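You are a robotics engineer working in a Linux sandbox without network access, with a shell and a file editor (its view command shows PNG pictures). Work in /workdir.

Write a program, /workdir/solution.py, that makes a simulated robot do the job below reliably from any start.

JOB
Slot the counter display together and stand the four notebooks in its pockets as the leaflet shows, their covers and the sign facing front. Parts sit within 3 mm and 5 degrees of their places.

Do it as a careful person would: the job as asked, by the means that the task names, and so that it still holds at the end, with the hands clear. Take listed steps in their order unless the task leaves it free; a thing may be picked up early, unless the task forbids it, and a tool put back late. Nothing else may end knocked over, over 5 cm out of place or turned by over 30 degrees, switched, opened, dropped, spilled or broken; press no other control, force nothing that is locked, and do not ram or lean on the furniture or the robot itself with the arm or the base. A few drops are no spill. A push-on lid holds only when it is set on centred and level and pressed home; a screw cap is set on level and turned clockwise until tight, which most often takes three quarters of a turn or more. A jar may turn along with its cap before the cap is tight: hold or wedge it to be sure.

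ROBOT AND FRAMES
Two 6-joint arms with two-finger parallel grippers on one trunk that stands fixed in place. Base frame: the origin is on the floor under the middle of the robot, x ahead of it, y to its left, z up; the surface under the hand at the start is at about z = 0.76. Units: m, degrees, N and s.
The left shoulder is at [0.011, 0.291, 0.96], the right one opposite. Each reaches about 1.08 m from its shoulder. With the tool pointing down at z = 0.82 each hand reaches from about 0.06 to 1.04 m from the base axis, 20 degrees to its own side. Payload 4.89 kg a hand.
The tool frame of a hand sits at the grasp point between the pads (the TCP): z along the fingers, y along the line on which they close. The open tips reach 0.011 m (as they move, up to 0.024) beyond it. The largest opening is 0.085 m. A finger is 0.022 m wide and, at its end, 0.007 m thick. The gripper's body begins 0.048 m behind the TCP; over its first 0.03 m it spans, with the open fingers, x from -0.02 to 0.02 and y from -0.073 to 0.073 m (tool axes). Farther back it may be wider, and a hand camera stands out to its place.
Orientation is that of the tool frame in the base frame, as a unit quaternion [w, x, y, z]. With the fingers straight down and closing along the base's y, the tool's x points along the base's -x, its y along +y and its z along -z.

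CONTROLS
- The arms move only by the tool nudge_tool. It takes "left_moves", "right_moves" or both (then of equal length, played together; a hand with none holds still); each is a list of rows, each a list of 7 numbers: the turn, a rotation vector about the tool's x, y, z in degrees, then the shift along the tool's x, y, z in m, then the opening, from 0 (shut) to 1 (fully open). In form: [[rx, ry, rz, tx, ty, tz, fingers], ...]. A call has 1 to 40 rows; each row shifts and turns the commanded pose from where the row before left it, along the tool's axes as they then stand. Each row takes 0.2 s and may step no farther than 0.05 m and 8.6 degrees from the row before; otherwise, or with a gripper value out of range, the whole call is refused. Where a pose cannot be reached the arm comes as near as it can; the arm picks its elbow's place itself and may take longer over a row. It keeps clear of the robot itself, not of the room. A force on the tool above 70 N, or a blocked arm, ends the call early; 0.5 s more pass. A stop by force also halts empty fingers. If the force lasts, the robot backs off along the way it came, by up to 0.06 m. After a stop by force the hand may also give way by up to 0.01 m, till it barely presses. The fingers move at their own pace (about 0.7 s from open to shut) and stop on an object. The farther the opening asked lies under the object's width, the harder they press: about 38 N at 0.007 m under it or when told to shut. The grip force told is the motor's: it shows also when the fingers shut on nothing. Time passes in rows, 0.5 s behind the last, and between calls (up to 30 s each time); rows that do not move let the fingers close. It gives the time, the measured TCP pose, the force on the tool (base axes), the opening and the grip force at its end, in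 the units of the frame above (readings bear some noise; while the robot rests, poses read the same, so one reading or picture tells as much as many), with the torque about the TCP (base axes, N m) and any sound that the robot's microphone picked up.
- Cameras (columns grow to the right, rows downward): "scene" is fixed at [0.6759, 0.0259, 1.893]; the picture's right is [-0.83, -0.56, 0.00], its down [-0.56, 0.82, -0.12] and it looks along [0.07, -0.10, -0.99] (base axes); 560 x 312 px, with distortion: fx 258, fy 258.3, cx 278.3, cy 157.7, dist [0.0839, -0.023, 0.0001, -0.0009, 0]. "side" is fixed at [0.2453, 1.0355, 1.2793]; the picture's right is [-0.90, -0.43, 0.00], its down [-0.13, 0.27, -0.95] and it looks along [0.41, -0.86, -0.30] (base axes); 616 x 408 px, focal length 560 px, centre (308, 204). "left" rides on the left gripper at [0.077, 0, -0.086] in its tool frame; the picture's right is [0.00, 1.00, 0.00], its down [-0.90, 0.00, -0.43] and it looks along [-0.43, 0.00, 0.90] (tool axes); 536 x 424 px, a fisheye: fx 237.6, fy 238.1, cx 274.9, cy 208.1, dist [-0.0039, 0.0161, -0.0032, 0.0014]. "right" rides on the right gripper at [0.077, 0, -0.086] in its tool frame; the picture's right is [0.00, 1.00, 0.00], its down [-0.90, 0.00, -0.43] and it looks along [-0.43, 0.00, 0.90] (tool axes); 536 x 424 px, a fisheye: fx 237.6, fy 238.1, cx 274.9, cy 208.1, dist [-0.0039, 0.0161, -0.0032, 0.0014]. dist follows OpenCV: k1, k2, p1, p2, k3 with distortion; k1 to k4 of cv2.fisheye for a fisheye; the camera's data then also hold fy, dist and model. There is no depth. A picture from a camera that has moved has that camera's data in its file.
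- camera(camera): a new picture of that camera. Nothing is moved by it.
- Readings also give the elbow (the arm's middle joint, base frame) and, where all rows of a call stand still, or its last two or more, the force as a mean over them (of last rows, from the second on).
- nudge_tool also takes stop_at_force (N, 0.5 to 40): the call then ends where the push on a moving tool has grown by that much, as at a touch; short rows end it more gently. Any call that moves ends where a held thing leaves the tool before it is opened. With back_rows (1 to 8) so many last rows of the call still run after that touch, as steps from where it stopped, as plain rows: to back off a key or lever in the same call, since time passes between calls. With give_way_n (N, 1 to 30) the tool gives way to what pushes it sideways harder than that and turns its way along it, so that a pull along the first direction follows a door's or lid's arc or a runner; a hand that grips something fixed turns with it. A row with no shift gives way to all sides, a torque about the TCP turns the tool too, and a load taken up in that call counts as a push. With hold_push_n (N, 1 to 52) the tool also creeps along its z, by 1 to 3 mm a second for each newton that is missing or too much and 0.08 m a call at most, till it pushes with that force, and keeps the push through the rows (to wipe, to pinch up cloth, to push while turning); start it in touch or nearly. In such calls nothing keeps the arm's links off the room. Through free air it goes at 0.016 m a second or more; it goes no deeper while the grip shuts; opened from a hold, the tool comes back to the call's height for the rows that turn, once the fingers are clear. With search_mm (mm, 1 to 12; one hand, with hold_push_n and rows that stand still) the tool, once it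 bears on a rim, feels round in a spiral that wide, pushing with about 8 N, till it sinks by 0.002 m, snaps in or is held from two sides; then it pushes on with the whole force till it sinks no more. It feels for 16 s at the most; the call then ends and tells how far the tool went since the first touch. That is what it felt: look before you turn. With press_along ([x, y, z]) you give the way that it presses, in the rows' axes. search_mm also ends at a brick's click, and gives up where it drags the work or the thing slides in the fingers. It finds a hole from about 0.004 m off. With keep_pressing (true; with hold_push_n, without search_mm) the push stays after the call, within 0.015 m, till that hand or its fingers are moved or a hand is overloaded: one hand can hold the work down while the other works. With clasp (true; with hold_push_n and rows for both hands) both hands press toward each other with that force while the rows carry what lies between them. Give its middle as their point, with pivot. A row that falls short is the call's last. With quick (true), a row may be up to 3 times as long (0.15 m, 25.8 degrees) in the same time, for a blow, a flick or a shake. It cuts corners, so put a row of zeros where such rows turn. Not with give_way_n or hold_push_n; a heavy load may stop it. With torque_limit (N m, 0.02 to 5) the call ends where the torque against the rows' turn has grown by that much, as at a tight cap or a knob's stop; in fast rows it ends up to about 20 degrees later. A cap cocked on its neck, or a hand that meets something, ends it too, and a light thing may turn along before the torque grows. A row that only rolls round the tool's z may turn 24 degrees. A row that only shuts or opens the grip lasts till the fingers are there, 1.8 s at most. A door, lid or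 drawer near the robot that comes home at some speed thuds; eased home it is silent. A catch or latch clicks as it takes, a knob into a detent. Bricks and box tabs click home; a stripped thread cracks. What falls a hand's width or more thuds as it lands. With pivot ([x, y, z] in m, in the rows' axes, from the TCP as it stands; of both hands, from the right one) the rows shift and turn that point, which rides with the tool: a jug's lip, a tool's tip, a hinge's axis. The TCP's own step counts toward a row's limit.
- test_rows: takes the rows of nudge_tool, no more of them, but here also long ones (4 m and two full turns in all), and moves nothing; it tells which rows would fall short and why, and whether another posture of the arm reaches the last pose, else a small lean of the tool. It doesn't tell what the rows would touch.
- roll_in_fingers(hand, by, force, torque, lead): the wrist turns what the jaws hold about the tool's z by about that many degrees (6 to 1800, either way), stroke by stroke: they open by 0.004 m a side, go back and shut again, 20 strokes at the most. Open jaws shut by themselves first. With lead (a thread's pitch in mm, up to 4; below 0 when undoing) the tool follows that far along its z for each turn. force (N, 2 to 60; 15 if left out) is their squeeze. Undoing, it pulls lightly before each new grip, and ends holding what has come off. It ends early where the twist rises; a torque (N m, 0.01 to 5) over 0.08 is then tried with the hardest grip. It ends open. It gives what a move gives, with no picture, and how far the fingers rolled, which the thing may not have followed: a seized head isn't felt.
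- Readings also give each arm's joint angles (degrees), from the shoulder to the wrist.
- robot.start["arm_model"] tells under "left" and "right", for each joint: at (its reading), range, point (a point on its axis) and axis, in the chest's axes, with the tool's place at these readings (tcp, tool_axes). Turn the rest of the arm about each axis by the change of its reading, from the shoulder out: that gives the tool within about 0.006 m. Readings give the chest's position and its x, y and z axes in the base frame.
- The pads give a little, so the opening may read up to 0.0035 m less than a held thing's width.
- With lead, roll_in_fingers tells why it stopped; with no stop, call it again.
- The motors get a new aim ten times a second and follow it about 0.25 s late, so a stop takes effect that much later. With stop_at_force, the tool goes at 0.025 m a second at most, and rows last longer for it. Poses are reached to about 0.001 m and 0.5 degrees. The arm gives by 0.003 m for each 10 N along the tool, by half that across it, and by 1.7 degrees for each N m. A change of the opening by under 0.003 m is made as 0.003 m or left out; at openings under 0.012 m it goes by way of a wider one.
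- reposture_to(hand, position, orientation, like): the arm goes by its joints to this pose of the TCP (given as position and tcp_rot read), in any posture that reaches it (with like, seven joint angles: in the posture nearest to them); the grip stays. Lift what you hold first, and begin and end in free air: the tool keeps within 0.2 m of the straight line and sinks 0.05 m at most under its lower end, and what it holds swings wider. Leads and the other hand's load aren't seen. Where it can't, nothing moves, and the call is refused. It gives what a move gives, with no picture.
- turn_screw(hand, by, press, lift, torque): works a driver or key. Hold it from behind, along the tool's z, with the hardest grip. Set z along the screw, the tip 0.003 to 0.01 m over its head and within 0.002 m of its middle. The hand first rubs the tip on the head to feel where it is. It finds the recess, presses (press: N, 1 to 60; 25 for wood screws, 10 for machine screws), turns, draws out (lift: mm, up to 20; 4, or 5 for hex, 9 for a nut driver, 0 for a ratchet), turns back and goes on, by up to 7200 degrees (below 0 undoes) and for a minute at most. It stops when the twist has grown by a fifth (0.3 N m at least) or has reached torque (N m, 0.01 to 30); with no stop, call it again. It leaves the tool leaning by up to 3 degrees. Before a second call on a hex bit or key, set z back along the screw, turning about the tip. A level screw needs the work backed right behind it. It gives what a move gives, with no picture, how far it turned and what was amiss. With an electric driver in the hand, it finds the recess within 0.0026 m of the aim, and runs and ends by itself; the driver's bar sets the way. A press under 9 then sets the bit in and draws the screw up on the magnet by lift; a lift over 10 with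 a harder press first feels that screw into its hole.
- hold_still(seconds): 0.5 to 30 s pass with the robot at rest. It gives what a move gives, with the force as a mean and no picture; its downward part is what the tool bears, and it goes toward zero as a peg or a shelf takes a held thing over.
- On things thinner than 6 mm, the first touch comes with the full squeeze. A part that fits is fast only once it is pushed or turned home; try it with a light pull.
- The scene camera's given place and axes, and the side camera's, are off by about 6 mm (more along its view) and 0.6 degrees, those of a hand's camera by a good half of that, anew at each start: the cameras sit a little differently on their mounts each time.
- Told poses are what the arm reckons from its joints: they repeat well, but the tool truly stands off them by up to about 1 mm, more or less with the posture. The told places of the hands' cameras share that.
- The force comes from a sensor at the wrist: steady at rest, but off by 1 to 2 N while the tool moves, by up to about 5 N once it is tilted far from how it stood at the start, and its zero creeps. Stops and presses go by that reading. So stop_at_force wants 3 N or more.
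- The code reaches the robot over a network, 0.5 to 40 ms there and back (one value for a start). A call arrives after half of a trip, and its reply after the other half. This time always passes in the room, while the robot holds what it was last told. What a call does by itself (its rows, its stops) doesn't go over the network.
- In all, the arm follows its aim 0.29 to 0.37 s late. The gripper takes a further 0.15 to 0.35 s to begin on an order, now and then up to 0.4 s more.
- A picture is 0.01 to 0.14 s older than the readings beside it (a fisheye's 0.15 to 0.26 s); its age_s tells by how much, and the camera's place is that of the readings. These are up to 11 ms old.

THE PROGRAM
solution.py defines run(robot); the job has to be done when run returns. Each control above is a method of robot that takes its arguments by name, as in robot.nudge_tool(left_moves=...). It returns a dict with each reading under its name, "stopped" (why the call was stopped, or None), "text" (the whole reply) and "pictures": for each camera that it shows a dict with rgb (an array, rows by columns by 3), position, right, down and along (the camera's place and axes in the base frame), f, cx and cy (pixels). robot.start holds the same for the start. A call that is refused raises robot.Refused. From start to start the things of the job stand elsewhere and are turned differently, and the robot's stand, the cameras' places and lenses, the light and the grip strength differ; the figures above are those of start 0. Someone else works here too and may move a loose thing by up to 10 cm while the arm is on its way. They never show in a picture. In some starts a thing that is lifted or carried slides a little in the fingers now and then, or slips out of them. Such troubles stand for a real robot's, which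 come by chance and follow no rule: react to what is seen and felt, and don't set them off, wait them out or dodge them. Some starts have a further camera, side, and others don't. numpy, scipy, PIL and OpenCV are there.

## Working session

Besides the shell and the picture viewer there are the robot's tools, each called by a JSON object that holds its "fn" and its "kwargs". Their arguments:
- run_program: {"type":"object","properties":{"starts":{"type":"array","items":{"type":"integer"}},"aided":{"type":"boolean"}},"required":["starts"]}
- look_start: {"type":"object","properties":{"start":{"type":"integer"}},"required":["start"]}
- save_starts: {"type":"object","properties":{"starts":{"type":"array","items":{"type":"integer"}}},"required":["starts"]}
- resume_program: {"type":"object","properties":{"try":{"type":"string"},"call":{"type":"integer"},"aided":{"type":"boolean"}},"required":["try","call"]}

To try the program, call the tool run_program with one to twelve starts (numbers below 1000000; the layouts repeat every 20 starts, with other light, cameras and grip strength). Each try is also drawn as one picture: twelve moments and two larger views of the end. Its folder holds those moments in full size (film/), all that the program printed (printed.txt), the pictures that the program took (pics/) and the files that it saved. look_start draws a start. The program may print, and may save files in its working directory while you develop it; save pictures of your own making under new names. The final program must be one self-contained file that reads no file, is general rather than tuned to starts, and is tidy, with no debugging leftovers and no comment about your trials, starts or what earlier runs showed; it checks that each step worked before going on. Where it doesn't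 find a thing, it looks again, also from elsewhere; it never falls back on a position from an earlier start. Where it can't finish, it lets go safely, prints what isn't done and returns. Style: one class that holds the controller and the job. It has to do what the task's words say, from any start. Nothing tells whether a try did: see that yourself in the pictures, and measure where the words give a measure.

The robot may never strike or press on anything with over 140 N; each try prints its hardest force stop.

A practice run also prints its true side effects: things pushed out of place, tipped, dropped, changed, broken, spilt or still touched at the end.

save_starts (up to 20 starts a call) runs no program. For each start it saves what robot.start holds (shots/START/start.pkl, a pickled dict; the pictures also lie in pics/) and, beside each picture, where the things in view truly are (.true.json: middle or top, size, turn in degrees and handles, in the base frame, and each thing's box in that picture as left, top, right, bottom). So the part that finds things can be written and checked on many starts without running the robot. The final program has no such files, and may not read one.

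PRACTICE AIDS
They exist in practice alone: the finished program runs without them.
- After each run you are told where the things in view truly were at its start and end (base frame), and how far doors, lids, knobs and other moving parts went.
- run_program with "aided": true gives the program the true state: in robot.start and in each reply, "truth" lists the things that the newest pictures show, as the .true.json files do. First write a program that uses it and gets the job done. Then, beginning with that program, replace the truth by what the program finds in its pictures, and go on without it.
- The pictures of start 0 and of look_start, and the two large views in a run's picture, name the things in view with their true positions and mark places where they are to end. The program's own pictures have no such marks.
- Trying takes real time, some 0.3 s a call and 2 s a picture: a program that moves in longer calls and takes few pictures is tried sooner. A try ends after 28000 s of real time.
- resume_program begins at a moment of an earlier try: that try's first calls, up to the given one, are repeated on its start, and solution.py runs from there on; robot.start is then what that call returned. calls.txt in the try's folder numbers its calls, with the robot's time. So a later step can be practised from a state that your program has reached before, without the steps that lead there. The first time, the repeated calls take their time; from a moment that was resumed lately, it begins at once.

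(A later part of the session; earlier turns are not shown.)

```bash
cd /workdir && sed -n 1,340p src/e_job.py
```

```text
    def plan_detour(self, part):
        """A move within the part's rack that makes the part easier to take, if one is worth it."""
        best = Record(cost=self.plan_grasp(part, part.home).cost - DETOUR_COST, mover=None)
        if best.cost < 0 or part.on is self.base:
            return best
        neighbours = family(part.on, self.bodies)[1:]
        free = [seat for seat in part.on.seats if all(other.seat is not seat for other in neighbours)]
        for mover in neighbours if free else ():
            cost = self.plan_grasp(mover, free[0]).cost
            before = mover.seat, mover.pose
            mover.seat, mover.pose = free[0], part.on.pose @ free[0].pose
            cost += self.plan_grasp(part, part.home).cost
            mover.seat, mover.pose = before
            if cost < best.cost:
                best = Record(cost=cost, mover=mover, seat=free[0])
        return best

    # ------------------------------------------------------------ taking a part

    def post_watch(self, hand, seat):
        """Bring the other hand to where it sees the held part's face as the part enters the seat.

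        A tall part is watched from further off and more squarely."""
        hold, goal, watcher = self.held[hand], seat.on.pose @ seat.pose, OTHER[hand]
        tools = self.sweep(hold.part, goal, inverse(hold.pose), seat.hover)[[0, 3, 6]]
        others = np.concatenate([self.robot_balls(hand, tool) for tool in tools])
        extra = max(0.0, 1.5 * hold.part.shape.high[2] - 0.23)

        def cost(tools, outward, distances):
            return (2 * np.abs(outward[:, 2] - 0.55 + 2 * extra) + 4 * np.abs(distances - 0.23 - extra)
                    + 3 * np.maximum(0, 0.7 - np.abs(outward @ goal[:3, 1])) + 0.3 * turned(tools, DOWN))

        target = goal[:3, 3] + UP * (seat.mouth + 0.01 + extra)
        tools = list(islice(self.viewpoints(watcher, target, cost, others), 60))
        costs = [vagueness(self.imagine(watcher, tool), hold.part, self.bodies) * (1 + rank / 120)
                 for rank, tool in enumerate(tools)]
        self.go_to_first(watcher, (tools[index] for index in np.argsort(costs)))

    def approach(self, part, seat):
        """Bring a hand before the part, following the part if it has been moved; give the plan."""
        for _ in range(5):
            plan = self.plan_grasp(part, seat)
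            if not plan.hand:
                raise RuntimeError(f"no hand can take the {part.name}")
            hand, planned = plan.hand, part.pose
            tool = planned @ plan.grasp
            self.park(OTHER[hand])
            view = self.look_at(hand, tool[:3, 3] - 0.03 * UP, tool, 0.28)
            if not self.locate([view], part.on):
                self.seek(hand, part.on)
            if apart(planned, part.pose)[0] > 0.012:
                continue
            planned, above = part.pose, self.aim[hand]
            self.come_before(part, plan)
            if self.locate([self.look(hand)], part.on) and apart(planned, part.pose)[0] < 5 * MM:
                return plan
            self.travel(hand, above, stop_at_force=12)
        raise RuntimeError(f"the {part.name} is not where the hand can take it")

    def come_before(self, part, plan):
        self.set_fingers(plan.hand, plan.kind.opening)
        self.travel(plan.hand, part.pose @ self.stand_off(part, plan.grasp), stop_at_force=12)

    def seek(self, hand, body):
        """Look for the base or a rack from higher up and from other sides."""
        for yaw, lean in ((0, 0), (-40 * SIDE[hand], -20), (30 * SIDE[hand], -30)):
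            view = self.look_at(hand, body.pose[:3, 3], turn("z", yaw) @ turn("y", lean) @ DOWN, 0.34)
            if self.locate([view], body):
                return
        raise RuntimeError(f"the {body.name} is not to be found")

    def grip(self, part, plan):
        """Slide the open fingers onto the part before them and shut them."""
        hand, kind = plan.hand, plan.kind
        stand_off, tool = part.pose @ self.stand_off(part, plan.grasp), part.pose @ plan.grasp
        self.line(hand, stand_off, 0.006)
        blocked = self.line(hand, tool, 0.005, stop_at_force=6)
        if not blocked:
            if kind.sink:
                self.line(hand, tool @ shift(z=kind.sink), MM, stop_at_force=3)
            self.set_fingers(hand, 0.0)
        if blocked or not self.bears_on(hand, kind.width):
            self.set_fingers(hand, kind.opening)
            self.line(hand, stand_off, 0.01)
            raise RuntimeError(f"the fingers missed the {part.name}")
        grasp = inverse(part.pose) @ self.tool(hand) if kind.sink else plan.grasp
        self.held[hand] = Record(part=part, grasp=grasp, pose=inverse(grasp), width=kind.width, final=plan.final)
        part.on = None

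    def lift(self, hand, rise, **options):
        self.line(hand, shift(z=rise) @ self.aim[hand], 0.004, **options)
        self.check_hold(hand)

    def pick(self, part, seat):
        """Take a part from its seat and lift it clear."""
        plan = self.approach(part, seat)
        self.grip(part, plan)
        self.lift(plan.hand, part.seat.hover)

    # ------------------------------------------------------------ setting a part

    def measure_hold(self, hand, seat):
        """Measure, with both cameras, how the held part stands to what it is to be set in."""
        hold, holder = self.held[hand], seat.on
        part = hold.part
        views = own, watching = self.look(hand), self.look(OTHER[hand])
        self.check_hold(hand)
        if self.match(views, family(holder, self.bodies)) < FAIR_MATCH and not self.locate(views, holder):
            self.seek(OTHER[hand], holder)
            raise RuntimeError(f"the {holder.name} is not where it was")
        start, pivot, results = part.pose, frame(inverse(hold.pose)[:3, 3]), []
        for searches in SLIDES:
            part.pose = start
            for steps in searches:
                search(views, part, self.bodies, steps, pivot, coarse=True)
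            free = self.freedoms(holder) + [(part, spread((5, 0.5, 5), (0.3, 4, 0.3)), part.pose),
                                            (watching, spread(1.5, 0.3), np.eye(4))]
            refine(views, family(holder, self.bodies) + [part], self.bodies, free, (4, 3, 2, 1.5, 1.5))
            colours, edges = agreement([watching], [part], self.bodies, STILL)[:, 0]
            if part.support > 0.52 and edges > 0.33:
                results.append((part.support + colours + edges - 0.02 * len(searches), part.pose))
            if results and searches:
                break
        if not results:
            part.pose = start
            self.poor_views.append(watching)
            raise RuntimeError(f"the {part.name} does not show in the fingers")
        part.pose = max(results, key=lambda result: result[0])[1]
        hold.pose = inverse(self.tool(hand)) @ part.pose

    def check_grasp(self, hand, seat):
        """A part that has turned in the fingers may have to be taken anew."""
        hold = self.held[hand]
        if apart(hold.grasp, inverse(hold.pose))[1] > 6:
            way = self.sweep(hold.part, seat.on.pose @ seat.pose, inverse(hold.pose), seat.hover)
            if self.strain(hand, way, hold.part, round(hold.width + LEAST_ROOM, 3)) == np.inf:
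                hold.final = False
                raise RuntimeError(f"the {hold.part.name} has turned in the fingers")

    def offset(self, part, seat, height=0.0):
        """How far the ends of the part's foot are from their places: along, across and in height."""
        foot = np.outer((-1, 1), (part.shape.high[0], 0, 0))
        goal = seat.on.pose @ seat.pose @ shift(z=height)
        return np.abs(carry(inverse(goal) @ part.pose, foot) - foot).max(0)

    def height(self, part, seat):
        return (inverse(seat.on.pose @ seat.pose) @ part.pose)[2, 3]

    def over(self, hand, seat, height, aside=(0, 0)):
        """The tool pose that has the held part at a height over its seat."""
        return seat.on.pose @ seat.pose @ shift(*aside, height) @ inverse(self.held[hand].pose)

    def align(self, hand, seat):
        """Bring the held part just over the mouth of its seat."""
        part, height = self.held[hand].part, seat.mouth + 3 * MM
        for _ in range(6):
            self.measure_hold(hand, seat)
            self.check_grasp(hand, seat)
            off = self.offset(part, seat, height)
            if np.all(off < (1.5 * MM, 1.0 * MM, 2.5 * MM)):
                return
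            if np.hypot(*off[:2]) > 8 * MM:
                self.travel(hand, self.over(hand, seat, seat.hover))
            else:
                self.line(hand, self.over(hand, seat, height), 0.005, stop_at_force=6)
        if np.any(off > 3 * MM):
            raise RuntimeError(f"the {part.name} does not come over its place")

    def lower(self, hand, seat, level, force):
        """Let the held part down to a level in its seat, or till it bears that force."""
        part, start = self.held[hand].part, self.aim[hand]
        height = self.height(part, seat)
        levels = [height]
        while levels[-1] > level or len(levels) < 2:
            careful = levels[-1] > seat.mouth - 4 * MM or levels[-1] < 3 * MM
            levels.append(levels[-1] - (1 if careful else 2.5) * MM)
        self.send({hand: [shift(z=step - height) @ start for step in levels[1:]]}, stop_at_force=force)
        self.check_hold(hand)

    def enter(self, hand, seat):
        """Bring the held part's foot into the mouth of its seat, feeling for it if need be."""
        part = self.held[hand].part
        self.lower(hand, seat, seat.mouth - 8 * MM, 4)
        if seat.narrow and self.height(part, seat) > seat.mouth - 2.5 * MM:
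            down = [float(value) for value in -self.aim[hand][2, :3]]
            self.send({hand: [self.aim[hand]] * 2}, hold_push_n=10, search_mm=2.5, press_along=down)
            self.check_hold(hand)
        return self.height(part, seat) < seat.mouth - 2.5 * MM

    def push_in(self, hand, seat):
        """Push the held part into a snug seat; tell whether it would stand there by itself."""
        self.lower(hand, seat, -2 * MM, 13)
        return self.height(self.held[hand].part, seat) < seat.mouth - 8 * MM

    def get_past(self, hand, seat):
        """Step round the top of a wall that the held part has landed on, and back to the middle."""
        part = self.held[hand].part
        landed = self.height(part, seat)
        for aside in np.array([(2.5, 0), (-2.5, 0), (0, 1.5), (0, -1.5)]) * MM:
            self.line(hand, self.over(hand, seat, landed + 7 * MM, aside), 0.003, stop_at_force=6)
            self.lower(hand, seat, landed - 11 * MM, 4)
            if self.height(part, seat) < landed - 8 * MM:
                self.line(hand, self.over(hand, seat, self.height(part, seat)), stop_at_force=4)
                return True
        return False

    def let_down(self, hand, seat):
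        """Let the held part down onto the floor of a loose seat."""
        part = self.held[hand].part
        for _ in range(3):
            self.lower(hand, seat, -8 * MM, 4)
            if self.height(part, seat) < 2.5 * MM:
                return True
            if seat.narrow or not self.get_past(hand, seat):
                break
        return False

    def insert(self, hand, seat):
        part = self.held[hand].part
        self.travel(hand, self.over(hand, seat, seat.hover))
        self.post_watch(hand, seat)
        sink = self.push_in if seat.corners else self.let_down
        for _ in range(3):
            self.align(hand, seat)
            if self.enter(hand, seat) and sink(hand, seat):
                return
            rise = seat.mouth + 6 * MM - self.height(part, seat)
            if self.line(hand, shift(z=rise) @ self.aim[hand], 0.003, stop_at_force=4) and seat.corners:
                return
        raise RuntimeError(f"the {part.name} does not go into the {seat.on.name}")

    def let_go(self, hand):
        hold = self.held[hand]
        self.held[hand] = None
        self.set_fingers(hand, min(FULL_GAP, hold.width + LEAST_ROOM))
        away = self.aim[hand] @ inverse(hold.grasp) @ self.stand_off(hold.part, hold.grasp)
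        if all(self.line(hand, away @ shift(z=-0.01), 0.005, 3, stop_at_force=force) for force in (4, 4, 8)):
            raise RuntimeError(f"the fingers do not come off the {hold.part.name}")

    def release(self, hand, seat):
        part = self.held[hand].part
        part.on, part.seat = seat.on, seat
        self.let_go(hand)

    def pressing_way(self, hand, part, corner, rise):
        """Free tool poses that bring the shut finger tips before, over and onto a part's corner.

        The hand leans only in the part's plane, so that it does not push the part over;
        an upright hand bears on the top edge beside the corner."""
        place = part.seat.on.pose @ part.seat.pose @ corner.place
        upright = frame(axes=inverse(part.seat.pose)[:3, :3])
        options = lattice((0, 12, 20, 28, 34, 40), (0, -3, -5), around(90, 30))
        tools = np.array([place @ shift(y=across * MM) @ turn("y", lean * corner.outward)
                          @ shift(x=(0.04 * lean if lean else -20) * corner.outward * MM) @ upright
                          @ turn("z", -yaw * SIDE[hand]) @ DOWN @ shift(z=-finger_tip(0))
                          for lean, across, yaw in options])
        ways = np.array([shift(z=rise) @ tools @ shift(z=-0.03), shift(z=rise) @ tools, tools])
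        joints, ease = solve_joints(self.arms[hand], np.concatenate(ways))
        room = self.clearances(hand, joints, 0.0, self.robot_balls(OTHER[hand]), part).min(1)
        room = np.where(ease > 15, room, 0).reshape(3, -1).min(0)
        if room.max() < 3 * MM:
            raise NoWay(f"the {hand} hand cannot press on the {part.name}")
        costs = np.abs(options - (12, 0, 10)) @ (1, 1, 0.1) + 8 * np.maximum(0, 7 - room / MM)
        return ways[:, np.where(room < 3 * MM, np.inf, costs).argmin()]

    def press(self, tools, depth):
        """Aim that far under the tool poses; tell whether each hand comes to bear at its pose."""
        goals = {hand: shift(z=-depth) @ tool for hand, tool in tools.items()}
        if not self.lines(goals, 0.003, stop_at_force=40):
            self.aim.update(goals)
        return all(-5 * MM < (inverse(tool) @ self.tool(hand))[2, 3] / tool[2, 2] < MM
                   for hand, tool in tools.items())

    def press_home(self, part, first="left"):
        """Press a part straight down, a panel at both ends at once, till it stands on the base."""
        rise, before, over, tools = max(0.0, self.height(part, part.seat)) + 0.018, {}, {}, {}
        corners = dict(zip(HANDS if len(part.seat.corners) == 2 else [first], part.seat.corners))
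        for hand in sorted(corners, key=lambda hand: hand != first):
            before[hand], over[hand], tools[hand] = self.pressing_way(hand, part, corners[hand], rise)
            self.set_fingers(hand, 0.0)
            self.travel(hand, before[hand])
        blocked = self.lines(over, 0.005, stop_at_force=5)
        home = not blocked and any(self.press(tools, depth) for depth in (0.009, 0.015))
        self.lines(over, 0.005, 0)
        self.lines(before, 0.01)
        if not home:
            raise RuntimeError(f"the {part.name} does not go home")
        part.pose = part.seat.on.pose @ part.seat.pose

    def seated(self, views, part):
        """Whether the views show the part in its seat."""
        holder = part.seat.on
        part.pose = holder.pose @ part.seat.pose
        free = [entry for entry in self.freedoms(holder) if entry[0] is not part]
        free.append((part, spread((2, 2, 1), (3, 1, 2)), part.seat.pose))
        free += [(view, spread(1.5, 0.3), np.eye(4)) for view in views[1:]]
        self.fit(views, holder, free, (4, 3, 2, 1.5))
        place = holder.pose @ part.seat.pose
        distance, angle = apart(place @ part.middle, part.pose @ part.middle)
        if part.support > 0.5 and distance < 2.8 * MM and angle < 4.5:
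            return True
        part.pose = place
        return False

    def confirm(self, hand, part):
        """Whether the part stands in its seat; it is looked at from several sides before a no."""
        holder = part.seat.on
        target = carry(holder.pose @ part.seat.pose, (0, 0, 0.6 * part.shape.high[2]))
        self.park(OTHER[hand])
        for yaw in (-35, 10, -65):
            wish = turn("z", yaw * SIDE[hand]) @ turn("y", -25) @ DOWN
            view = self.look_at(hand, target, wish, max(0.25, 1.5 * part.shape.high[2]))
            if self.locate([view], holder) and self.seated([view], part):
                return True
            self.poor_views.append(view)
        return False

    # ------------------------------------------------------------ taking up a fallen part

    def trace(self, part):
        """Find a part that has left the fingers: first near where it was last, then further off."""
        last = np.r_[(part.pose @ part.middle)[:2, 3], self.table]
        self.bodies = self.besides(part)
        for hand in HANDS:
            if self.aim[hand][2, 3] < self.table + 0.26:
                self.line(hand, shift(z=0.08) @ self.aim[hand], 0.008, stop_at_force=8)
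        for aside in ((0, 0, 0), (-0.15, 0, 0), (0.05, -0.2, 0), (0.05, 0.2, 0)):
            spot, views = last + aside, []
            for hand, yaw, lean in (("right", 0, 15), ("right", 80, -15), ("left", -80, -15), ("left", 0, -25)):
                self.park(OTHER[hand])
                wish = turn("z", yaw) @ turn("y", lean) @ DOWN
                views.append(self.look_at(hand, spot + 0.05 * UP, wish, 0.34))
            for holder in [self.base] + self.racks:
                if np.linalg.norm(holder.pose[:3, 3] - spot) < 0.3:
                    self.locate(views, holder)
            if self.hunt(views, part, spot):
                return
        raise NoWay(f"the {part.name} is lost")
```

```bash
cd /workdir && sed -n 340,680p src/e_job.py
```

```text
    def take(self, part, plan):
        """Grip a part that is in no seat, after a close look at it."""
        self.come_before(part, plan)
        near = [hand for hand in HANDS if apart(self.aim[hand], PARKED[hand])[0] > 0.01]
        self.sight([self.look(hand) for hand in near], part)
        self.grip(part, plan)

    def arms_apart(self, ways, gaps, part):
        """The least distance between the arms, and from each to all but the part, on their ways."""
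        room, balls = np.inf, {}
        for hand, tools in ways.items():
            joints, ease = solve_joints(self.arms[hand], tools)
            if ease.min() < 12:
                return -1.0
            balls[hand] = np.concatenate([placed(tools, gripper_balls(gaps[hand])),
                                          forward(self.arms[hand], joints)[1]], 1)
            room = min([room] + [body_clearance(balls[hand], body).min() for body in self.besides(part)])
        return min([room] + [ball_clearance(left, right) / 2 for left, right in zip(*balls.values())])

    def strain(self, hand, way, part, gap=0.0):
        """How awkward it is for a hand to go through tool poses at a part; inf if it cannot."""
        joints, ease = solve_joints(self.arms[hand], way)
        room = self.clearances(hand, joints, gap, NOWHERE, part)[:, :-2].min() if ease.min() > 15 else 0
        if room < 4 * MM:
            return np.inf
        return max(0, 35 - ease.min()) / 25 + 0.03 * np.max(joints[:, 5] ** 2) + 30 * max(0, 0.02 - room)

    def tippings(self, part):
        """The ways in which a lying part is free to swing up about an edge that rests on the table.

        Each has the hinge (x across the part), the last pose, and the path of the far edge."""
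        half, centre = (part.shape.high - part.shape.low) / 2, part.pose @ part.middle
        for spin in (0, 90, 180, 270):
            length, breadth = half[[0, 2]] if spin % 180 == 0 else half[[2, 0]]
            foot = centre @ turn("y", spin) @ turn("x", -90 * np.sign(centre[2, 1])) @ shift(-length, 0, -half[1])
            if np.abs(carry(foot, [(0, breadth, 0), (0, -breadth, 0)])[:, 2] - self.table).max() > 4 * MM:
                continue
            hinge = shift(*foot[:2, 3], self.table) @ turn("z", np.arctan2(foot[1, 0], foot[0, 0]) / DEG)
            rising = np.array([hinge @ shift(part.thickness * np.sin(angle * DEG)) @ turn("y", -angle)
                               for angle in np.linspace(np.arcsin(foot[2, 0]) / DEG, TIPPED, 33)])
            poses = rising @ inverse(foot) @ part.pose
            balls = placed(poses[4::4], plate_balls(part.shape, MM))
            if min(body_clearance(balls, body).min() for body in self.besides(part)) > 0:
                yield Record(hinge=hinge, shape=part.shape, pose=poses[-1], cost=2 * abs(length - 0.07),
                             path=rising @ shift(2 * length, 0, 2 * MM))

    def plan_tipping(self, part, seat):
        """How one hand can stop an edge of a lying part while the other raises it by the opposite one."""
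        plans, palm = [], gripper_balls(0.0)[gripper_balls(0.0)[:, 2] < -0.01]
        shares = np.linspace(0, 1, 33)
        for tipping in self.tippings(part):
            stops, pushes = [], []
            for yaw, lean in lattice(around(180, 45)[1:], (12, 20)):
                stop = np.array([tipping.hinge @ tip_pose(lean * share ** 2, yaw, 1) for share in shares])
                if body_clearance(placed(stop[-1], palm), tipping) > 2 * MM:
                    stops.append((lean / 100, stop))
                push = [frame(point[:3, 3], tipping.hinge[:3, :3]) @ tip_pose(4 + lean * share, yaw, -1)
                        for point, share in zip(tipping.path, shares)]
                pushes.append((lean / 100 + 0.4 * np.sin(yaw * DEG) ** 4, np.array(push)))
            for hand in HANDS:
                stopping = [(cost + self.strain(hand, way[::16], part), way) for cost, way in stops]
                pushing = [(cost + self.strain(OTHER[hand], way[::8], part), way) for cost, way in pushes]
                plans += [Record(cost=tipping.cost + first + second, hand=hand, stop=stop, push=push, tipping=tipping)
                          for (first, stop), (second, push) in product(stopping, pushing) if first + second < np.inf]
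        tried = []
        for plan in sorted(plans, key=lambda plan: plan.cost):
            hand, pusher, tipped = plan.hand, OTHER[plan.hand], plan.tipping.pose
            if sum(plan.tipping is other.tipping and hand == other.hand for other in tried) > 1:
                continue
            if self.arms_apart({hand: plan.stop[::4], pusher: plan.push[::4]},
                               dict.fromkeys(HANDS, 0.0), part) < 5 * MM:
                continue
            tried.append(plan)

            def fits(_, grasp):
                ways = {hand: self.sweep(part, tipped, grasp, 0)[:4], pusher: plan.push[[-1] * 4]}
                return self.arms_apart(ways, {hand: part.faces.opening, pusher: 0.0}, part) > 4 * MM

            beside = placed(inverse(tipped), self.robot_balls(pusher, plan.push[-1], 0.0))
            plan.grip = self.plan_grasp(part, seat, tipped, hands=[hand], beside=beside, fits=fits)
            if plan.grip.hand:
                return plan
        return None

    def touch_down(self, hand, tool, clear):
        """Lower the shut fingers to a pose, or till they just clear the table where it is that near."""
        self.set_fingers(hand, 0.0)
        self.travel(hand, shift(z=0.025) @ tool, stop_at_force=12)
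        if self.line(hand, shift(z=7 * MM) @ tool, 0.004, 0, stop_at_force=4):
            raise RuntimeError(f"the {hand} hand touches something too early")
        touched = self.line(hand, shift(z=-5 * MM) @ tool, MM, stop_at_force=3)
        self.line(hand, shift(z=clear) @ self.aim[hand] if touched else tool)

    def tip_up(self, part, plan):
        """Raise a lying part onto an edge with both hands, and grip it with the one that stopped it."""
        hand, pusher, along = plan.hand, OTHER[plan.hand], plan.tipping.hinge[:3, 0]
        self.park(pusher)
        self.touch_down(hand, frame(-4 * MM * along) @ plan.stop[0], 0.0)
        self.touch_down(pusher, frame(4 * MM * along) @ plan.push[0], MM)
        if not self.line(pusher, frame(-0.022 * along) @ self.aim[pusher], MM, stop_at_force=4):
            raise RuntimeError(f"the fingers pass the edge of the {part.name}")
        slid, set_off = (frame((self.tool(one) - way[0])[:3, 3])
                         for one, way in ((pusher, plan.push), (hand, plan.stop)))
        depth, rest, outward = 6 * MM, self.force(pusher), plan.tipping.path[:, :3, 0]
        for last in range(0, len(outward), 4):
            steps = np.clip(np.arange(last - 3, last + 3), 0, last)
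            paths = {pusher: [frame(-depth * outward[step]) @ slid @ plan.push[step] for step in steps],
                     hand: list(set_off @ plan.stop[steps])}
            stopped = self.send(paths, stop_at_force=20)
            push = (self.force(pusher) - rest) @ outward[last]
            if stopped or push < 2.5:
                raise RuntimeError(f"the {part.name} does not swing up")
            self.aim.update({one: path[-1] for one, path in paths.items()})
            depth += (10 - push) * 0.5 * MM
        part.pose, part.play = shift(*slid[:2, 3]) @ plan.tipping.pose, FREE_PLAY
        self.line(hand, frame(0.015 * (UP - along)) @ self.aim[hand], 0.005)
        self.take(part, plan.grip)
        self.line(pusher, shift(z=0.03) @ self.aim[pusher], 0.005)
        self.park(pusher)

    def plan_drag(self, part):
        """A hand and its way that slide a lying part to where it has more room; or None."""
        balls, others = placed(part.pose, plate_balls(part.shape, 0)), self.besides(part)
        centre, goals = (part.pose @ part.middle)[:3, 3], []
        for heading in np.arange(0, 360, 15) * DEG:
            steps = np.outer(np.arange(0, 0.3, 0.01), (np.cos(heading), np.sin(heading), 0))
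            room = np.min([body_clearance(balls + np.insert(steps, 3, 0, 1)[:, None], body, 0.14)
                           for body in others], 0)
            x, y, _ = carry(inverse(self.base.pose), centre + steps).T
            free = np.cumprod(room > min(room[0], 4 * MM) - MM) * (x > -0.3) * (x < 0.15) * (np.abs(y) < 0.36)
            merits = np.where(free, room - room[0] - 0.1 * np.linalg.norm(steps, axis=1), 0)
            goals.append((merits.max(), steps[merits.argmax()]))
        face = part.shape.skin[part.shape.skin[:, 1] @ part.pose[2, :3] > 0.5, 0]
        face = carry(part.pose, face[solid_distance(part.shape.solids[0], face * (1, 0, 1)) < -1.9 * MM])
        spots = np.random.default_rng(0).permutation(face)[:40]
        costs = 5 * np.linalg.norm(spots - centre, axis=1) + 60 * spots[:, 2]
        for merit, step in sorted(goals, key=lambda goal: -goal[0]):
            plans = []
            for index in np.argsort(costs)[::2] if merit > 0.01 else ():
                for hand, yaw in product(HANDS, around(90, 45)):
                    tool = frame(spots[index] + finger_tip(0) * UP) @ turn("z", yaw) @ DOWN
                    way = np.array([frame(share * step) @ tool for share in np.linspace(0, 1, 5)])
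                    plans.append(Record(cost=costs[index] + self.strain(hand, way, part), hand=hand, way=way))
            if any(plan.cost < np.inf for plan in plans):
                return min(plans, key=lambda plan: plan.cost)
        return None

    def drag(self, part, plan):
        hand, start = plan.hand, plan.way[0]
        self.park(OTHER[hand])
        self.set_fingers(hand, 0.0)
        self.travel(hand, shift(z=0.025) @ start, stop_at_force=12)
        self.line(hand, shift(z=-0.01) @ start, 0.003, 0, stop_at_force=3)
        self.send({hand: [self.aim[hand]] * 5}, hold_push_n=6)
        step = frame((plan.way[-1] - start)[:3, 3])
        self.line(hand, step @ self.aim[hand], 0.006, hold_push_n=6)
        self.line(hand, shift(z=0.04) @ self.aim[hand], 0.01)
        part.pose = step @ part.pose

    def retrieve(self, part, seat):
        """Find a fallen part and take it up, unless it has fallen into the seat."""
        for _ in range(3):
            self.trace(part)
            if self.offset(part, seat)[:2].max() < 4 * MM and self.offset(part, seat)[2] < seat.mouth - 8 * MM:
                part.on, part.seat = seat.on, seat
                return
            plan = self.plan_grasp(part, seat)
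            if not plan.hand:
                plan = self.choose_grasp(part, part.edges, [(part.pose, LIFT)])
            if plan.hand:
                self.park(OTHER[plan.hand])
                self.take(part, plan)
            elif plan := self.plan_tipping(part, seat):
                self.tip_up(part, plan)
            elif plan := self.plan_drag(part):
                self.drag(part, plan)
                continue
            else:
                break
            return self.lift(plan.hand, LIFT, stop_at_force=8)
        raise NoWay(f"the {part.name} cannot be taken up")

    def meeting(self, part, hold, giver, grasp):
        """A pose of a held part in free air at which the other hand reaches a grasp; or None."""
        taker, angles = OTHER[giver], lattice(around(150, 30), around(90, 22.5), around(90, 22.5))
        tools = to_pose(np.c_[0 * angles, Rotation.from_euler("ZYX", angles, degrees=True).as_rotvec()]) @ DOWN
        poses = tools @ inverse(grasp)
        poses[:, :3, 3] += carry(self.base.pose, (-0.2, 0, 0.24)) - (poses @ part.middle)[:, :3, 3]
        costs = 0
        for hand, held in ((giver, inverse(hold.pose)), (taker, grasp)):
            joints, ease = solve_joints(self.arms[hand], poses @ held)
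            costs = costs + np.where(ease > 20, np.maximum(0, 45 - ease) / 25 + 0.03 * joints[:, 5] ** 2, np.inf)
            costs += (poses @ held)[:, 2, 2] + np.maximum(0, SIDE[hand] * (poses @ held)[:, 1, 2])
        for index in np.argsort(costs)[:min(12, np.isfinite(costs).sum())]:
            giving, taking = (self.sweep(part, poses[index], held, 0)[[0, 2, 3]]
                              for held in (inverse(hold.pose), grasp))
            ways = {giver: giving[[0, 0, 0, 1, 2]], taker: taking[[2, 1, 0, 0, 0]]}
            gaps = {giver: round(min(FULL_GAP, hold.width + LEAST_ROOM), 3), taker: part.faces.opening}
            if self.arms_apart(ways, gaps, part) > 4 * MM:
                return poses[index]
        return None

    def plan_hand_over(self, giver, seat):
        """A grasp for the other hand that serves in the seat; else one that leaves the part's top free."""
        hold, place = self.held[giver], seat.on.pose @ seat.pose
        part = hold.part
        beside = placed(inverse(hold.pose), gripper_balls(round(min(FULL_GAP, hold.width + LEAST_ROOM), 3)))

        def fits(_, grasp):
            return self.meeting(part, hold, giver, grasp) is not None

        for final, pose in ((True, place), (False, shift(-0.2, 0, 0.35) @ place @ turn("y", 180))):
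            plan = self.choose_grasp(part, part.faces, [(pose, seat.hover)], [OTHER[giver]], beside, fits)
            if plan.hand:
                plan.final, plan.meeting = final, self.meeting(part, hold, giver, plan.grasp)
                return plan
        raise NoWay(f"the {part.name} cannot be passed on")

    def hand_over(self, giver, seat):
        """Pass the held part to the other hand."""
        hold, plan = self.held[giver], self.plan_hand_over(giver, seat)
        part, tool = hold.part, plan.meeting @ plan.grasp
        self.park(plan.hand)
        self.travel(giver, plan.meeting @ inverse(hold.pose))

        def cost(tools, outward, distances):
            return turned(tools, tool) + 4 * np.abs(distances - 0.25) - 3 * np.abs(outward @ part.pose[:3, 1])

        middle, part.play = (part.pose @ part.middle)[:3, 3], FREE_PLAY
        self.go_to_first(plan.hand, self.viewpoints(plan.hand, middle, cost, self.robot_balls(giver)))
        views = [self.look(plan.hand), self.look(giver)]
        if not self.sight(views, part):
            self.poor_views.append(views[0])
            raise RuntimeError(f"the {part.name} does not show in the fingers")
        hold.pose = inverse(self.tool(giver)) @ part.pose
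        self.take(part, plan)
        self.let_go(giver)
        self.park(giver)

    # ------------------------------------------------------------ the job

    def move(self, part, seat):
        """Take a part to a seat, from where the last attempt left it, and check that it stands there."""
        if part.on and not (part.seat is seat and seat.corners):
            self.pick(part, seat)
        elif not part.on and not self.holding():
            self.retrieve(part, seat)
        for _ in range(3):
            if self.holding() and not self.held[self.holding()].final:
                self.hand_over(self.holding(), seat)
        hand = self.holding() or "right"
        if self.held[hand]:
            self.insert(hand, seat)
            self.release(hand, seat)
        else:
            self.park(OTHER[hand])
            self.seek(hand, seat.on)
        if seat.corners:
            self.park(OTHER[hand])
            self.press_home(part, hand)
        elif self.seated([self.look(hand), self.look(OTHER[hand])], part):
            return
        if not self.confirm(hand, part):
            raise RuntimeError(f"the {part.name} does not sit right")

    def persist(self, step, *arguments):
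        """Carry out a step, with further attempts if it fails."""
        self.poor_views = []
        for attempts_left in range(ATTEMPTS)[::-1]:
            try:
                return step(*arguments)
            except self.troubles as trouble:
                if not attempts_left:
                    raise
                print(f"{trouble}; trying again")

    def prepare(self):
        """Find all things; till the leaflet is found, the room close behind the base is kept clear."""
        overviews = self.survey()
        self.leaflet.pose = self.base.pose @ shift(0.12)
        self.bodies.append(self.leaflet)
        left, right = (self.persist(self.calibrate, hand) for hand in HANDS)
        for rack in self.racks:
            self.locate(overviews, rack)
        self.find(overviews + left[1:3] + right[1:3], self.leaflet, carry(self.base.pose, (0.2, 0, 0)))
        self.locate(left + right, self.leaflet)

    def settle(self):
        """Press all panels home once more, since each that goes in may lift those before it."""
        for panel in self.panels[2::-1]:
            panel.done = False
            self.persist(self.press_home, panel)
            panel.done = True

    def build(self):
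        self.prepare()
        for part in self.parts:
            if part.done:
                continue
            detour = self.plan_detour(part)
            if detour.mover:
                self.persist(self.move, detour.mover, detour.seat)
            self.persist(self.move, part, part.home)
            part.done = True
        self.settle()

    def put_down(self, hand):
        """Set the held part back where it came from, else on whatever is under it."""
        part = self.held[hand].part
        try:
            self.insert(hand, part.seat)
        except self.troubles:
            self.line(hand, shift(z=self.table - part.pose[2, 3]) @ self.aim[hand], 0.003, stop_at_force=4)
        if self.held[hand]:
            self.release(hand, part.seat)

    def withdraw(self):
        for hand in sorted(HANDS, key=lambda hand: not self.held[hand]):
            try:
                if self.held[hand]:
                    self.put_down(hand)
                self.park(hand)
            except self.troubles as trouble:
                print(trouble)

    def work(self):
        try:
            self.build()
        except self.troubles as trouble:
            print(f"Giving up: {trouble}.")
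        self.withdraw()
        undone = [part.name for part in self.parts if not part.done]
        print("Not in place: " + ", ".join(undone) if undone else "The display is complete.")


def run(robot):
    DisplayBuilder(robot).work()
```

```bash
cd /workdir && cat src/z_dbg.py; cat build.py; cat x24.py
```

```text
# ================================================================ DEBUG APPENDIX (not in the final program)
import os, pickle, sys, time, traceback
np.set_printoptions(precision=2, suppress=True, linewidth=200)
LOG = []


def all_bodies(J):
    return [J.base] + J.racks + J.parts + [J.leaflet]


def all_seats(J):
    return [s for r in J.racks for s in r.seats] + [p.home for p in J.parts]


def dump_state(J):
    B, S = all_bodies(J), all_seats(J)
    idx = lambda L, x: next((i for i, y in enumerate(L) if y is x), None)
    return dict(bodies=[dict(pose=b.pose.copy(), on=idx(B, b.on), seat=idx(S, getattr(b, 'seat', None)), done=getattr(b, 'done', None), flat=getattr(b, 'play', None) is FLAT_PLAY) for b in B],
                used=[idx(B, b) for b in J.bodies], table=J.table, aim=dict(J.aim), opening=dict(J.opening),
                held={h: v and dict(vars(v), part=idx(B, v.part)) for h, v in J.held.items()},
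                mounts={h: m.pose.copy() for h, m in J.mounts.items()},
                reading={k: v for k, v in J.reading.items() if k not in ('pictures', 'truth')})


def load_state(J, d):
    B, S = all_bodies(J), all_seats(J)
    for b, e in zip(B, d['bodies']):
        b.pose, b.on = e['pose'].copy(), None if e['on'] is None else B[e['on']]
        if e['done'] is not None:
            b.seat, b.done = None if e['seat'] is None else S[e['seat']], e['done']
            b.play = FLAT_PLAY if e.get('flat') else FREE_PLAY
    J.bodies = [B[i] for i in d['used']]
    J.table, J.aim, J.opening, J.reading = d['table'], dict(d['aim']), dict(d['opening']), d['reading']
    J.held = {h: v and Record(**dict(v, part=B[v['part']])) for h, v in d['held'].items()}
    for h in HANDS:
        J.mounts[h].pose = d['mounts'][h].copy()


def yaw_of(pose):
    return np.degrees(np.arctan2(pose[1, 0], pose[0, 0]))


def mmdeg(pose):
    s = to_step(pose)
    return '%s %s' % (s[:3] / MM, s[3:] / DEG)


class Spy:
    def __init__(self, robot):
        self.robot, self.start, self.Refused, self.n, self.truth, self.t = robot, robot.start, robot.Refused, 0, None, 0
        self.known = {}

    def __getattr__(self, name):
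        def call(**k):
            r = getattr(self.robot, name)(**k)
            self.n += 1
            self.t = r.get('time', self.t)
            if r.get('truth'):
                self.truth = r['truth']
                for t in self.truth:
                    if 'holder' in t['name'] or 'base' in t['name']:
                        old = self.known.get(t['name'], t)
                        if np.linalg.norm(np.subtract(t['centre'], old['centre'])) > 0.0035 or abs(t['yaw'] - old['yaw']) > 1.5:
                            LOG.append('[%3d %4.0fs] ### MOVED %s %s %s -> %s %s' % (self.n, self.t, t['name'], old['centre'], old['yaw'], t['centre'], t['yaw']))
                            print(LOG[-1])
                    self.known[t['name']] = t
            return r
        return call


class Debug(DisplayBuilder):
    depth, npic, ncase = 0, 0, 0

    def log(self, *a):
        line = '[%3d %4.0fs] ' % (self.robot.n, self.robot.t) + ' '.join(map(str, a))
        LOG.append(line)
        if '!!!' in line or line.endswith('END'):
            print(line[:200], flush=True)

    def case(self, kind, state, **more):
        if hasattr(self, "run_dir"):
            return
        self.ncase += 1
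        pickle.dump(dict(kind=kind, before=state, after=dump_state(self), **more), open('case_%03d_%s.pkl' % (self.ncase, kind), 'wb'))

    def look(self, hand):
        view = super().look(hand)
        self.npic += 1
        view.index = self.npic
        lens = dict(view.lens, rgb=cv2.imencode('.png', view.lens['rgb'])[1])
        pickle.dump(dict(lens=lens, hand=hand, balls=view.balls, truth=self.robot.truth), open('view_%03d.pkl' % self.npic, 'wb'))
        return view

    def send(self, paths, **options):
        r = super().send(paths, **options)
        for hand, poses in paths.items():
            e = inverse(poses[-1]) @ self.tool(hand)
            d, a = apart(poses[-1], self.tool(hand))
            lines = [l for l in self.reading['text'].split('\n') if l.split(':')[0] not in self.reading and l.strip()]
            if options.get('stop_at_force') == 20:
                self.log('  arc', hand, self.force(hand), (r or '')[:50])
            elif (r and not (options.get('stop_at_force') and 'changed by' in r and (self.held[hand] or not self.opening[hand]))) or (not r and (d > 2.5 * MM or a > 0.8)) or lines:
                self.log('  send', hand, len(poses), {k: v for k, v in options.items() if k != 'press_along'}, 'err', mmdeg(e), 'F', self.force(hand), 'gap %.1f' % (self.gap(hand) / MM), (r or '')[:110], [l[:200] for l in lines if not r or r not in l])
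        return r

    def versus(self, body):
        if not self.robot.truth:
            return ''
        key = body.name.replace('rack', 'holder').split()
        c = carry(body.pose, (body.shape.low + body.shape.high) / 2)
        T = [t for t in self.robot.truth if key[-1] in t['name'] and (key[0] in t['name'] or key[-1] == 'cheek') and ('holder' in t['name']) == ('holder' in key)]
        if not T:
            return ''
        t = min(T, key=lambda t: np.linalg.norm(c - t['centre']))
        return 'vs truth %s yaw %.1f tilt %s' % ((c - t['centre']) / MM, (yaw_of(body.pose) - t['yaw'] + 45) % 90 - 45, t.get('tilt'))

    def find(self, views, body, near=None):
        s = dump_state(self)
        r = super().find(views, body, near)
        self.case('find', s, views=[v.index for v in views], body=body.name, near=near)
        self.log('find', body.name, 'score %.2f' % r, body.pose[:3, 3] / MM, '%.1f' % yaw_of(body.pose), self.versus(body), 'case', self.ncase)
        return r

    def locate(self, views, body):
        s, p = dump_state(self), body.pose
        r = super().locate(views, body)
        self.case('locate', s, views=[v.index for v in views], body=body.name)
        m = family(body, self.bodies)
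        self.log('locate', body.name, r, 'agree', agreement(views, m, self.bodies, np.eye(4)[None])[:, 0], 'sup', np.array([b.support for b in m]), 'moved', mmdeg(inverse(p) @ body.pose), self.versus(body), 'case', self.ncase)
        return r

    def calibrate(self, hand):
        s, n = dump_state(self), self.npic
        try:
            return super().calibrate(hand)
        finally:
            self.case('calibrate', s, views=list(range(n + 1, self.npic + 1)), hand=hand)
            self.log('calibrate', hand, mmdeg(self.mounts[hand].pose), 'base', self.base.pose[:3, 3] / MM, 'sup %.2f' % self.base.support, self.versus(self.base), 'case', self.ncase)

    def measure_hold(self, hand, seat):
        s, n, hold = dump_state(self), self.npic, self.held[hand]
        p, b = hold.pose, seat.on.pose
        try:
            super().measure_hold(hand, seat)
        finally:
            self.case('hold', s, views=list(range(n + 1, self.npic + 1)), hand=hand, seat=[i for i, x in enumerate(all_seats(self)) if x is seat][0])
            part = hold.part
            self.log('hold', part.name, 'vs seat', mmdeg(inverse(seat.on.pose @ seat.pose) @ part.pose), '| in hand', mmdeg(inverse(p) @ hold.pose), '| holder', mmdeg(inverse(b) @ seat.on.pose), 'sup %.2f %.2f' % (part.support, seat.on.support), 'case', self.ncase)

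    def lower(self, hand, seat, level, force):
        f, part = self.force(hand), self.held[hand].part
        super().lower(hand, seat, level, force)
        self.log('lower', force, 'vs seat', mmdeg(inverse(seat.on.pose @ seat.pose) @ part.pose), 'dF', self.force(hand) - f)

    def pressing_way(self, hand, part, corner, rise):
        w = super().pressing_way(hand, part, corner, rise)
        joints, ease = solve_joints(self.arms[hand], w)
        self.log('way', hand, part.name, 'z', w[2][:3, 2], 'y', w[2][:3, 1], 'tip', carry(inverse(self.base.pose) @ w[2], (0, 0, finger_tip(0))) / MM, 'room', self.clearances(hand, joints, 0.0, self.robot_balls(OTHER[hand]), part).min(1) / MM)
        return w

    def press(self, tools, force):
        r = super().press(tools, force)
        self.log('press', force, r, *['%s %.1f d %s F %s' % (h, (inverse(t) @ self.tool(h))[2, 3] / t[2, 2] / MM, (self.tool(h) - t)[:2, 3] / MM, self.force(h)) for h, t in tools.items()], (self.reading['stopped'] or '')[:34])
        return r

    def seated(self, views, part):
        s = dump_state(self)
        r = super().seated(views, part)
        self.case('seated', s, views=[v.index for v in views], body=part.name)
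        self.log('seated', part.name, r, mmdeg(inverse(part.seat.on.pose @ part.seat.pose) @ part.pose), 'sup %.2f' % part.support, self.versus(part), 'case', self.ncase)
        return r

    def finals(self, word):
        self.robot.camera(camera='scene')
        T = self.robot.truth or []
        T = T + [t for k, t in self.robot.known.items() if all(u['name'] != k for u in T)]
        B = [t for t in T if t['name'] == 'display base']
        for p in self.parts if B else []:
            home = shift(*B[0]['centre'][:2], TABLE) @ turn('z', B[0]['yaw'] + 90) @ p.home.pose
            c = carry(home, (p.shape.low + p.shape.high) / 2)
            t = min(T, key=lambda t: np.linalg.norm(c - t['centre']) + (p.name.split()[-1] not in t['name']))
            self.log(word, p.name, (t['centre'] - c) / MM, 'tilt', t.get('tilt'), t['foot_top_z'])

    def settle(self):
        pickle.dump(dump_state(self), open('state_%03d.pkl' % self.robot.n, 'wb'))
        self.log('=== SETTLE')
        self.finals('before')
        super().settle()

    def get_past(self, hand, seat):
        r = super().get_past(hand, seat)
        self.log('!!! get_past', r)
        return r

    def grip(self, part, plan):
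        hand = plan.hand
        try:
            super().grip(part, plan)
        except RuntimeError:
            self.log('missed gap %.1f' % (self.gap(hand) / MM))
            raise
        g = self.held[hand].grasp
        self.log('grip', hand, 'x %d z %d lean %d flip %d' % (g[0, 3] / MM, (g[2, 3] - part.shape.high[2]) / MM, round(np.degrees(np.arctan2(g[0, 2], -g[2, 2]))), g[1, 1] < 0), 'gap %.1f force %s' % (self.gap(hand) / MM, self.reading[hand + '_grasp_force']), 'final', plan.final)

    def hunt(self, views, part, spot):
        s = dump_state(self)
        r = super().hunt(views, part, spot)
        self.case('trace', s, views=[v.index for v in views], body=part.name, spot=spot)
        pickle.dump(dump_state(self), open('state_%03d.pkl' % self.robot.n, 'wb'))
        self.log('!!! hunt', part.name, r, 'at', (part.pose @ part.middle)[:3, 3] / MM, 'normal', part.pose[:3, 1], 'up', part.pose[:3, 2], 'sup %.2f' % part.support, self.versus(part), 'case', self.ncase)
        return r

    def sight(self, views, part):
        s, p = dump_state(self), part.pose @ part.middle
        r = super().sight(views, part)
        if True:
            self.case('sight', s, views=[v.index for v in views], body=part.name)
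            self.log('sight', r, part.name, mmdeg(inverse(p) @ part.pose @ part.middle), 'match %.2f sup %.2f' % (self.match(views, [part]), part.support), self.versus(part), 'case', self.ncase)
        return r

    def tip_up(self, part, plan):
        self.log('!!! tip_up', plan.hand, 'along', plan.tipping.hinge[:3, 0], 'cost %.2f' % plan.cost, 'final', plan.grip.final)
        super().tip_up(part, plan)

    def touch_down(self, hand, tool, clear):
        super().touch_down(hand, tool, clear)
        self.log('touch_down', hand, (self.tool(hand) - tool)[:3, 3] / MM, self.force(hand))

    def take(self, part, plan):
        self.log('take', plan.hand, 'edges' if plan.kind.sink else 'faces', 'F', self.force('left'), self.force('right'))
        super().take(part, plan)

    def drag(self, part, plan):
        self.log('!!! drag', plan.hand, plan.way[0][:3, 3] / MM, plan.way[-1][:3, 3] / MM)
        super().drag(part, plan)

    def hand_over(self, giver, seat):
        pickle.dump(dump_state(self), open('state_%03d.pkl' % self.robot.n, 'wb'))
        self.log('!!! hand_over from', giver)
        super().hand_over(giver, seat)

    def move(self, part, seat):
        pickle.dump(dump_state(self), open('state_%03d.pkl' % self.robot.n, 'wb'))
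        plan = self.plan_grasp(part, seat)
        g = getattr(plan, 'grasp', np.eye(4))
        self.log('=== MOVE', part.name, 'to', seat.on.name, getattr(plan, 'hand', None), 'x %d z %d lean %d flip %d cost %.2f' % (g[0, 3] / MM, (g[2, 3] - part.shape.high[2]) / MM, round(np.degrees(np.arctan2(g[0, 2], -g[2, 2]))), g[1, 1] < 0, plan.cost))
        try:
            return super().move(part, seat)
        except Exception as e:
            self.log('!!! FAIL', repr(e))
            raise


def guarded(J):
    try:
        J.work()
    except Exception:
        J.log(traceback.format_exc())
    pickle.dump(dump_state(J), open('state_end.pkl', 'wb'))
    try:
        J.finals('final')
    except Exception:
        print(traceback.format_exc())
    J.log('END')
    sys.stdout.flush()
    open('log.txt', 'w').write('\n'.join(LOG) + '\n')


def run(robot):
    pickle.dump({k: v for k, v in robot.start.items()}, open('start.pkl', 'wb'))
    guarded(Debug(Spy(robot)))


def resumed(robot, run, state):
    start = pickle.load(open('/workdir/runs/%s/start.pkl' % run, 'rb'))
    spy = Spy(robot)
    spy.start = start
    J = Debug(spy)
    pickle.dump(start, open('start.pkl', 'wb'))
    d = pickle.load(open('/workdir/runs/%s/%s' % (run, state), 'rb'))
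    load_state(J, d.get('after', d))
    if state.startswith('state_') and state[6:9].isdigit():
        spy.n = int(state[6:9])
    return J
import sys,glob,pickle,os
core=''.join(open(f).read() for f in sorted(glob.glob('/workdir/src/[a-y]_*.py')))
if len(sys.argv)>1 and sys.argv[1]=='final': out=core
else:
    out=core+open('/workdir/src/z_dbg.py').read()
    if len(sys.argv)>1 and sys.argv[1]=='resume':
        run=os.path.basename(sorted(glob.glob('/workdir/runs/%s*'%sys.argv[2]))[-1])
        out+='\n\ndef run(robot):\n    J = resumed(robot, %r, %r)\n    J.prepare = lambda: None\n    guarded(J)\n'%(run,'state_%03d.pkl'%int(sys.argv[3]))
        print(run)
    elif len(sys.argv)>1: out+='\n\n'+open(sys.argv[1]).read()
compile(out,'solution.py','exec'); open('/workdir/solution.py','w').write(out); print(len(out.splitlines()),'lines')
TESTS = (('left cheek', -0.12, -0.1, 10, 15), ('medium panel', -0.25, 0.1, 10, -20), ('tall panel', -0.2, 0.0, 10, 20), ('sign', -0.2, 0.0, 0, 20))

def run(robot):
    pickle.dump({k: v for k, v in robot.start.items()}, open('start.pkl', 'wb'))
    J = Debug(Spy(robot))
    try:
        J.prepare()
        P = {p.name: p for p in J.parts}
        for name, x, y, yaw, tilt in TESTS:
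            part = P[name]
            J.pick(part, part.home)
            hand = J.holding()
            goal = J.base.pose @ shift(x, y, 0.06) @ turn('z', yaw) @ frame(axes=part.home.pose[:3, :3]) @ turn('x', tilt)
            J.travel(hand, goal @ inverse(J.held[hand].pose))
            J.held[hand] = None
            J.set_fingers(hand, FULL_GAP)
            try:
                J.persist(J.move, part, part.home if 'cheek' in name else part.seat)
                J.log('!!! RESCUED', name)
            except J.troubles:
                J.log(traceback.format_exc())
                J.withdraw()
    except Exception:
        J.log(traceback.format_exc())
    open('log.txt', 'w').write('\n'.join(LOG) + '\n')
```

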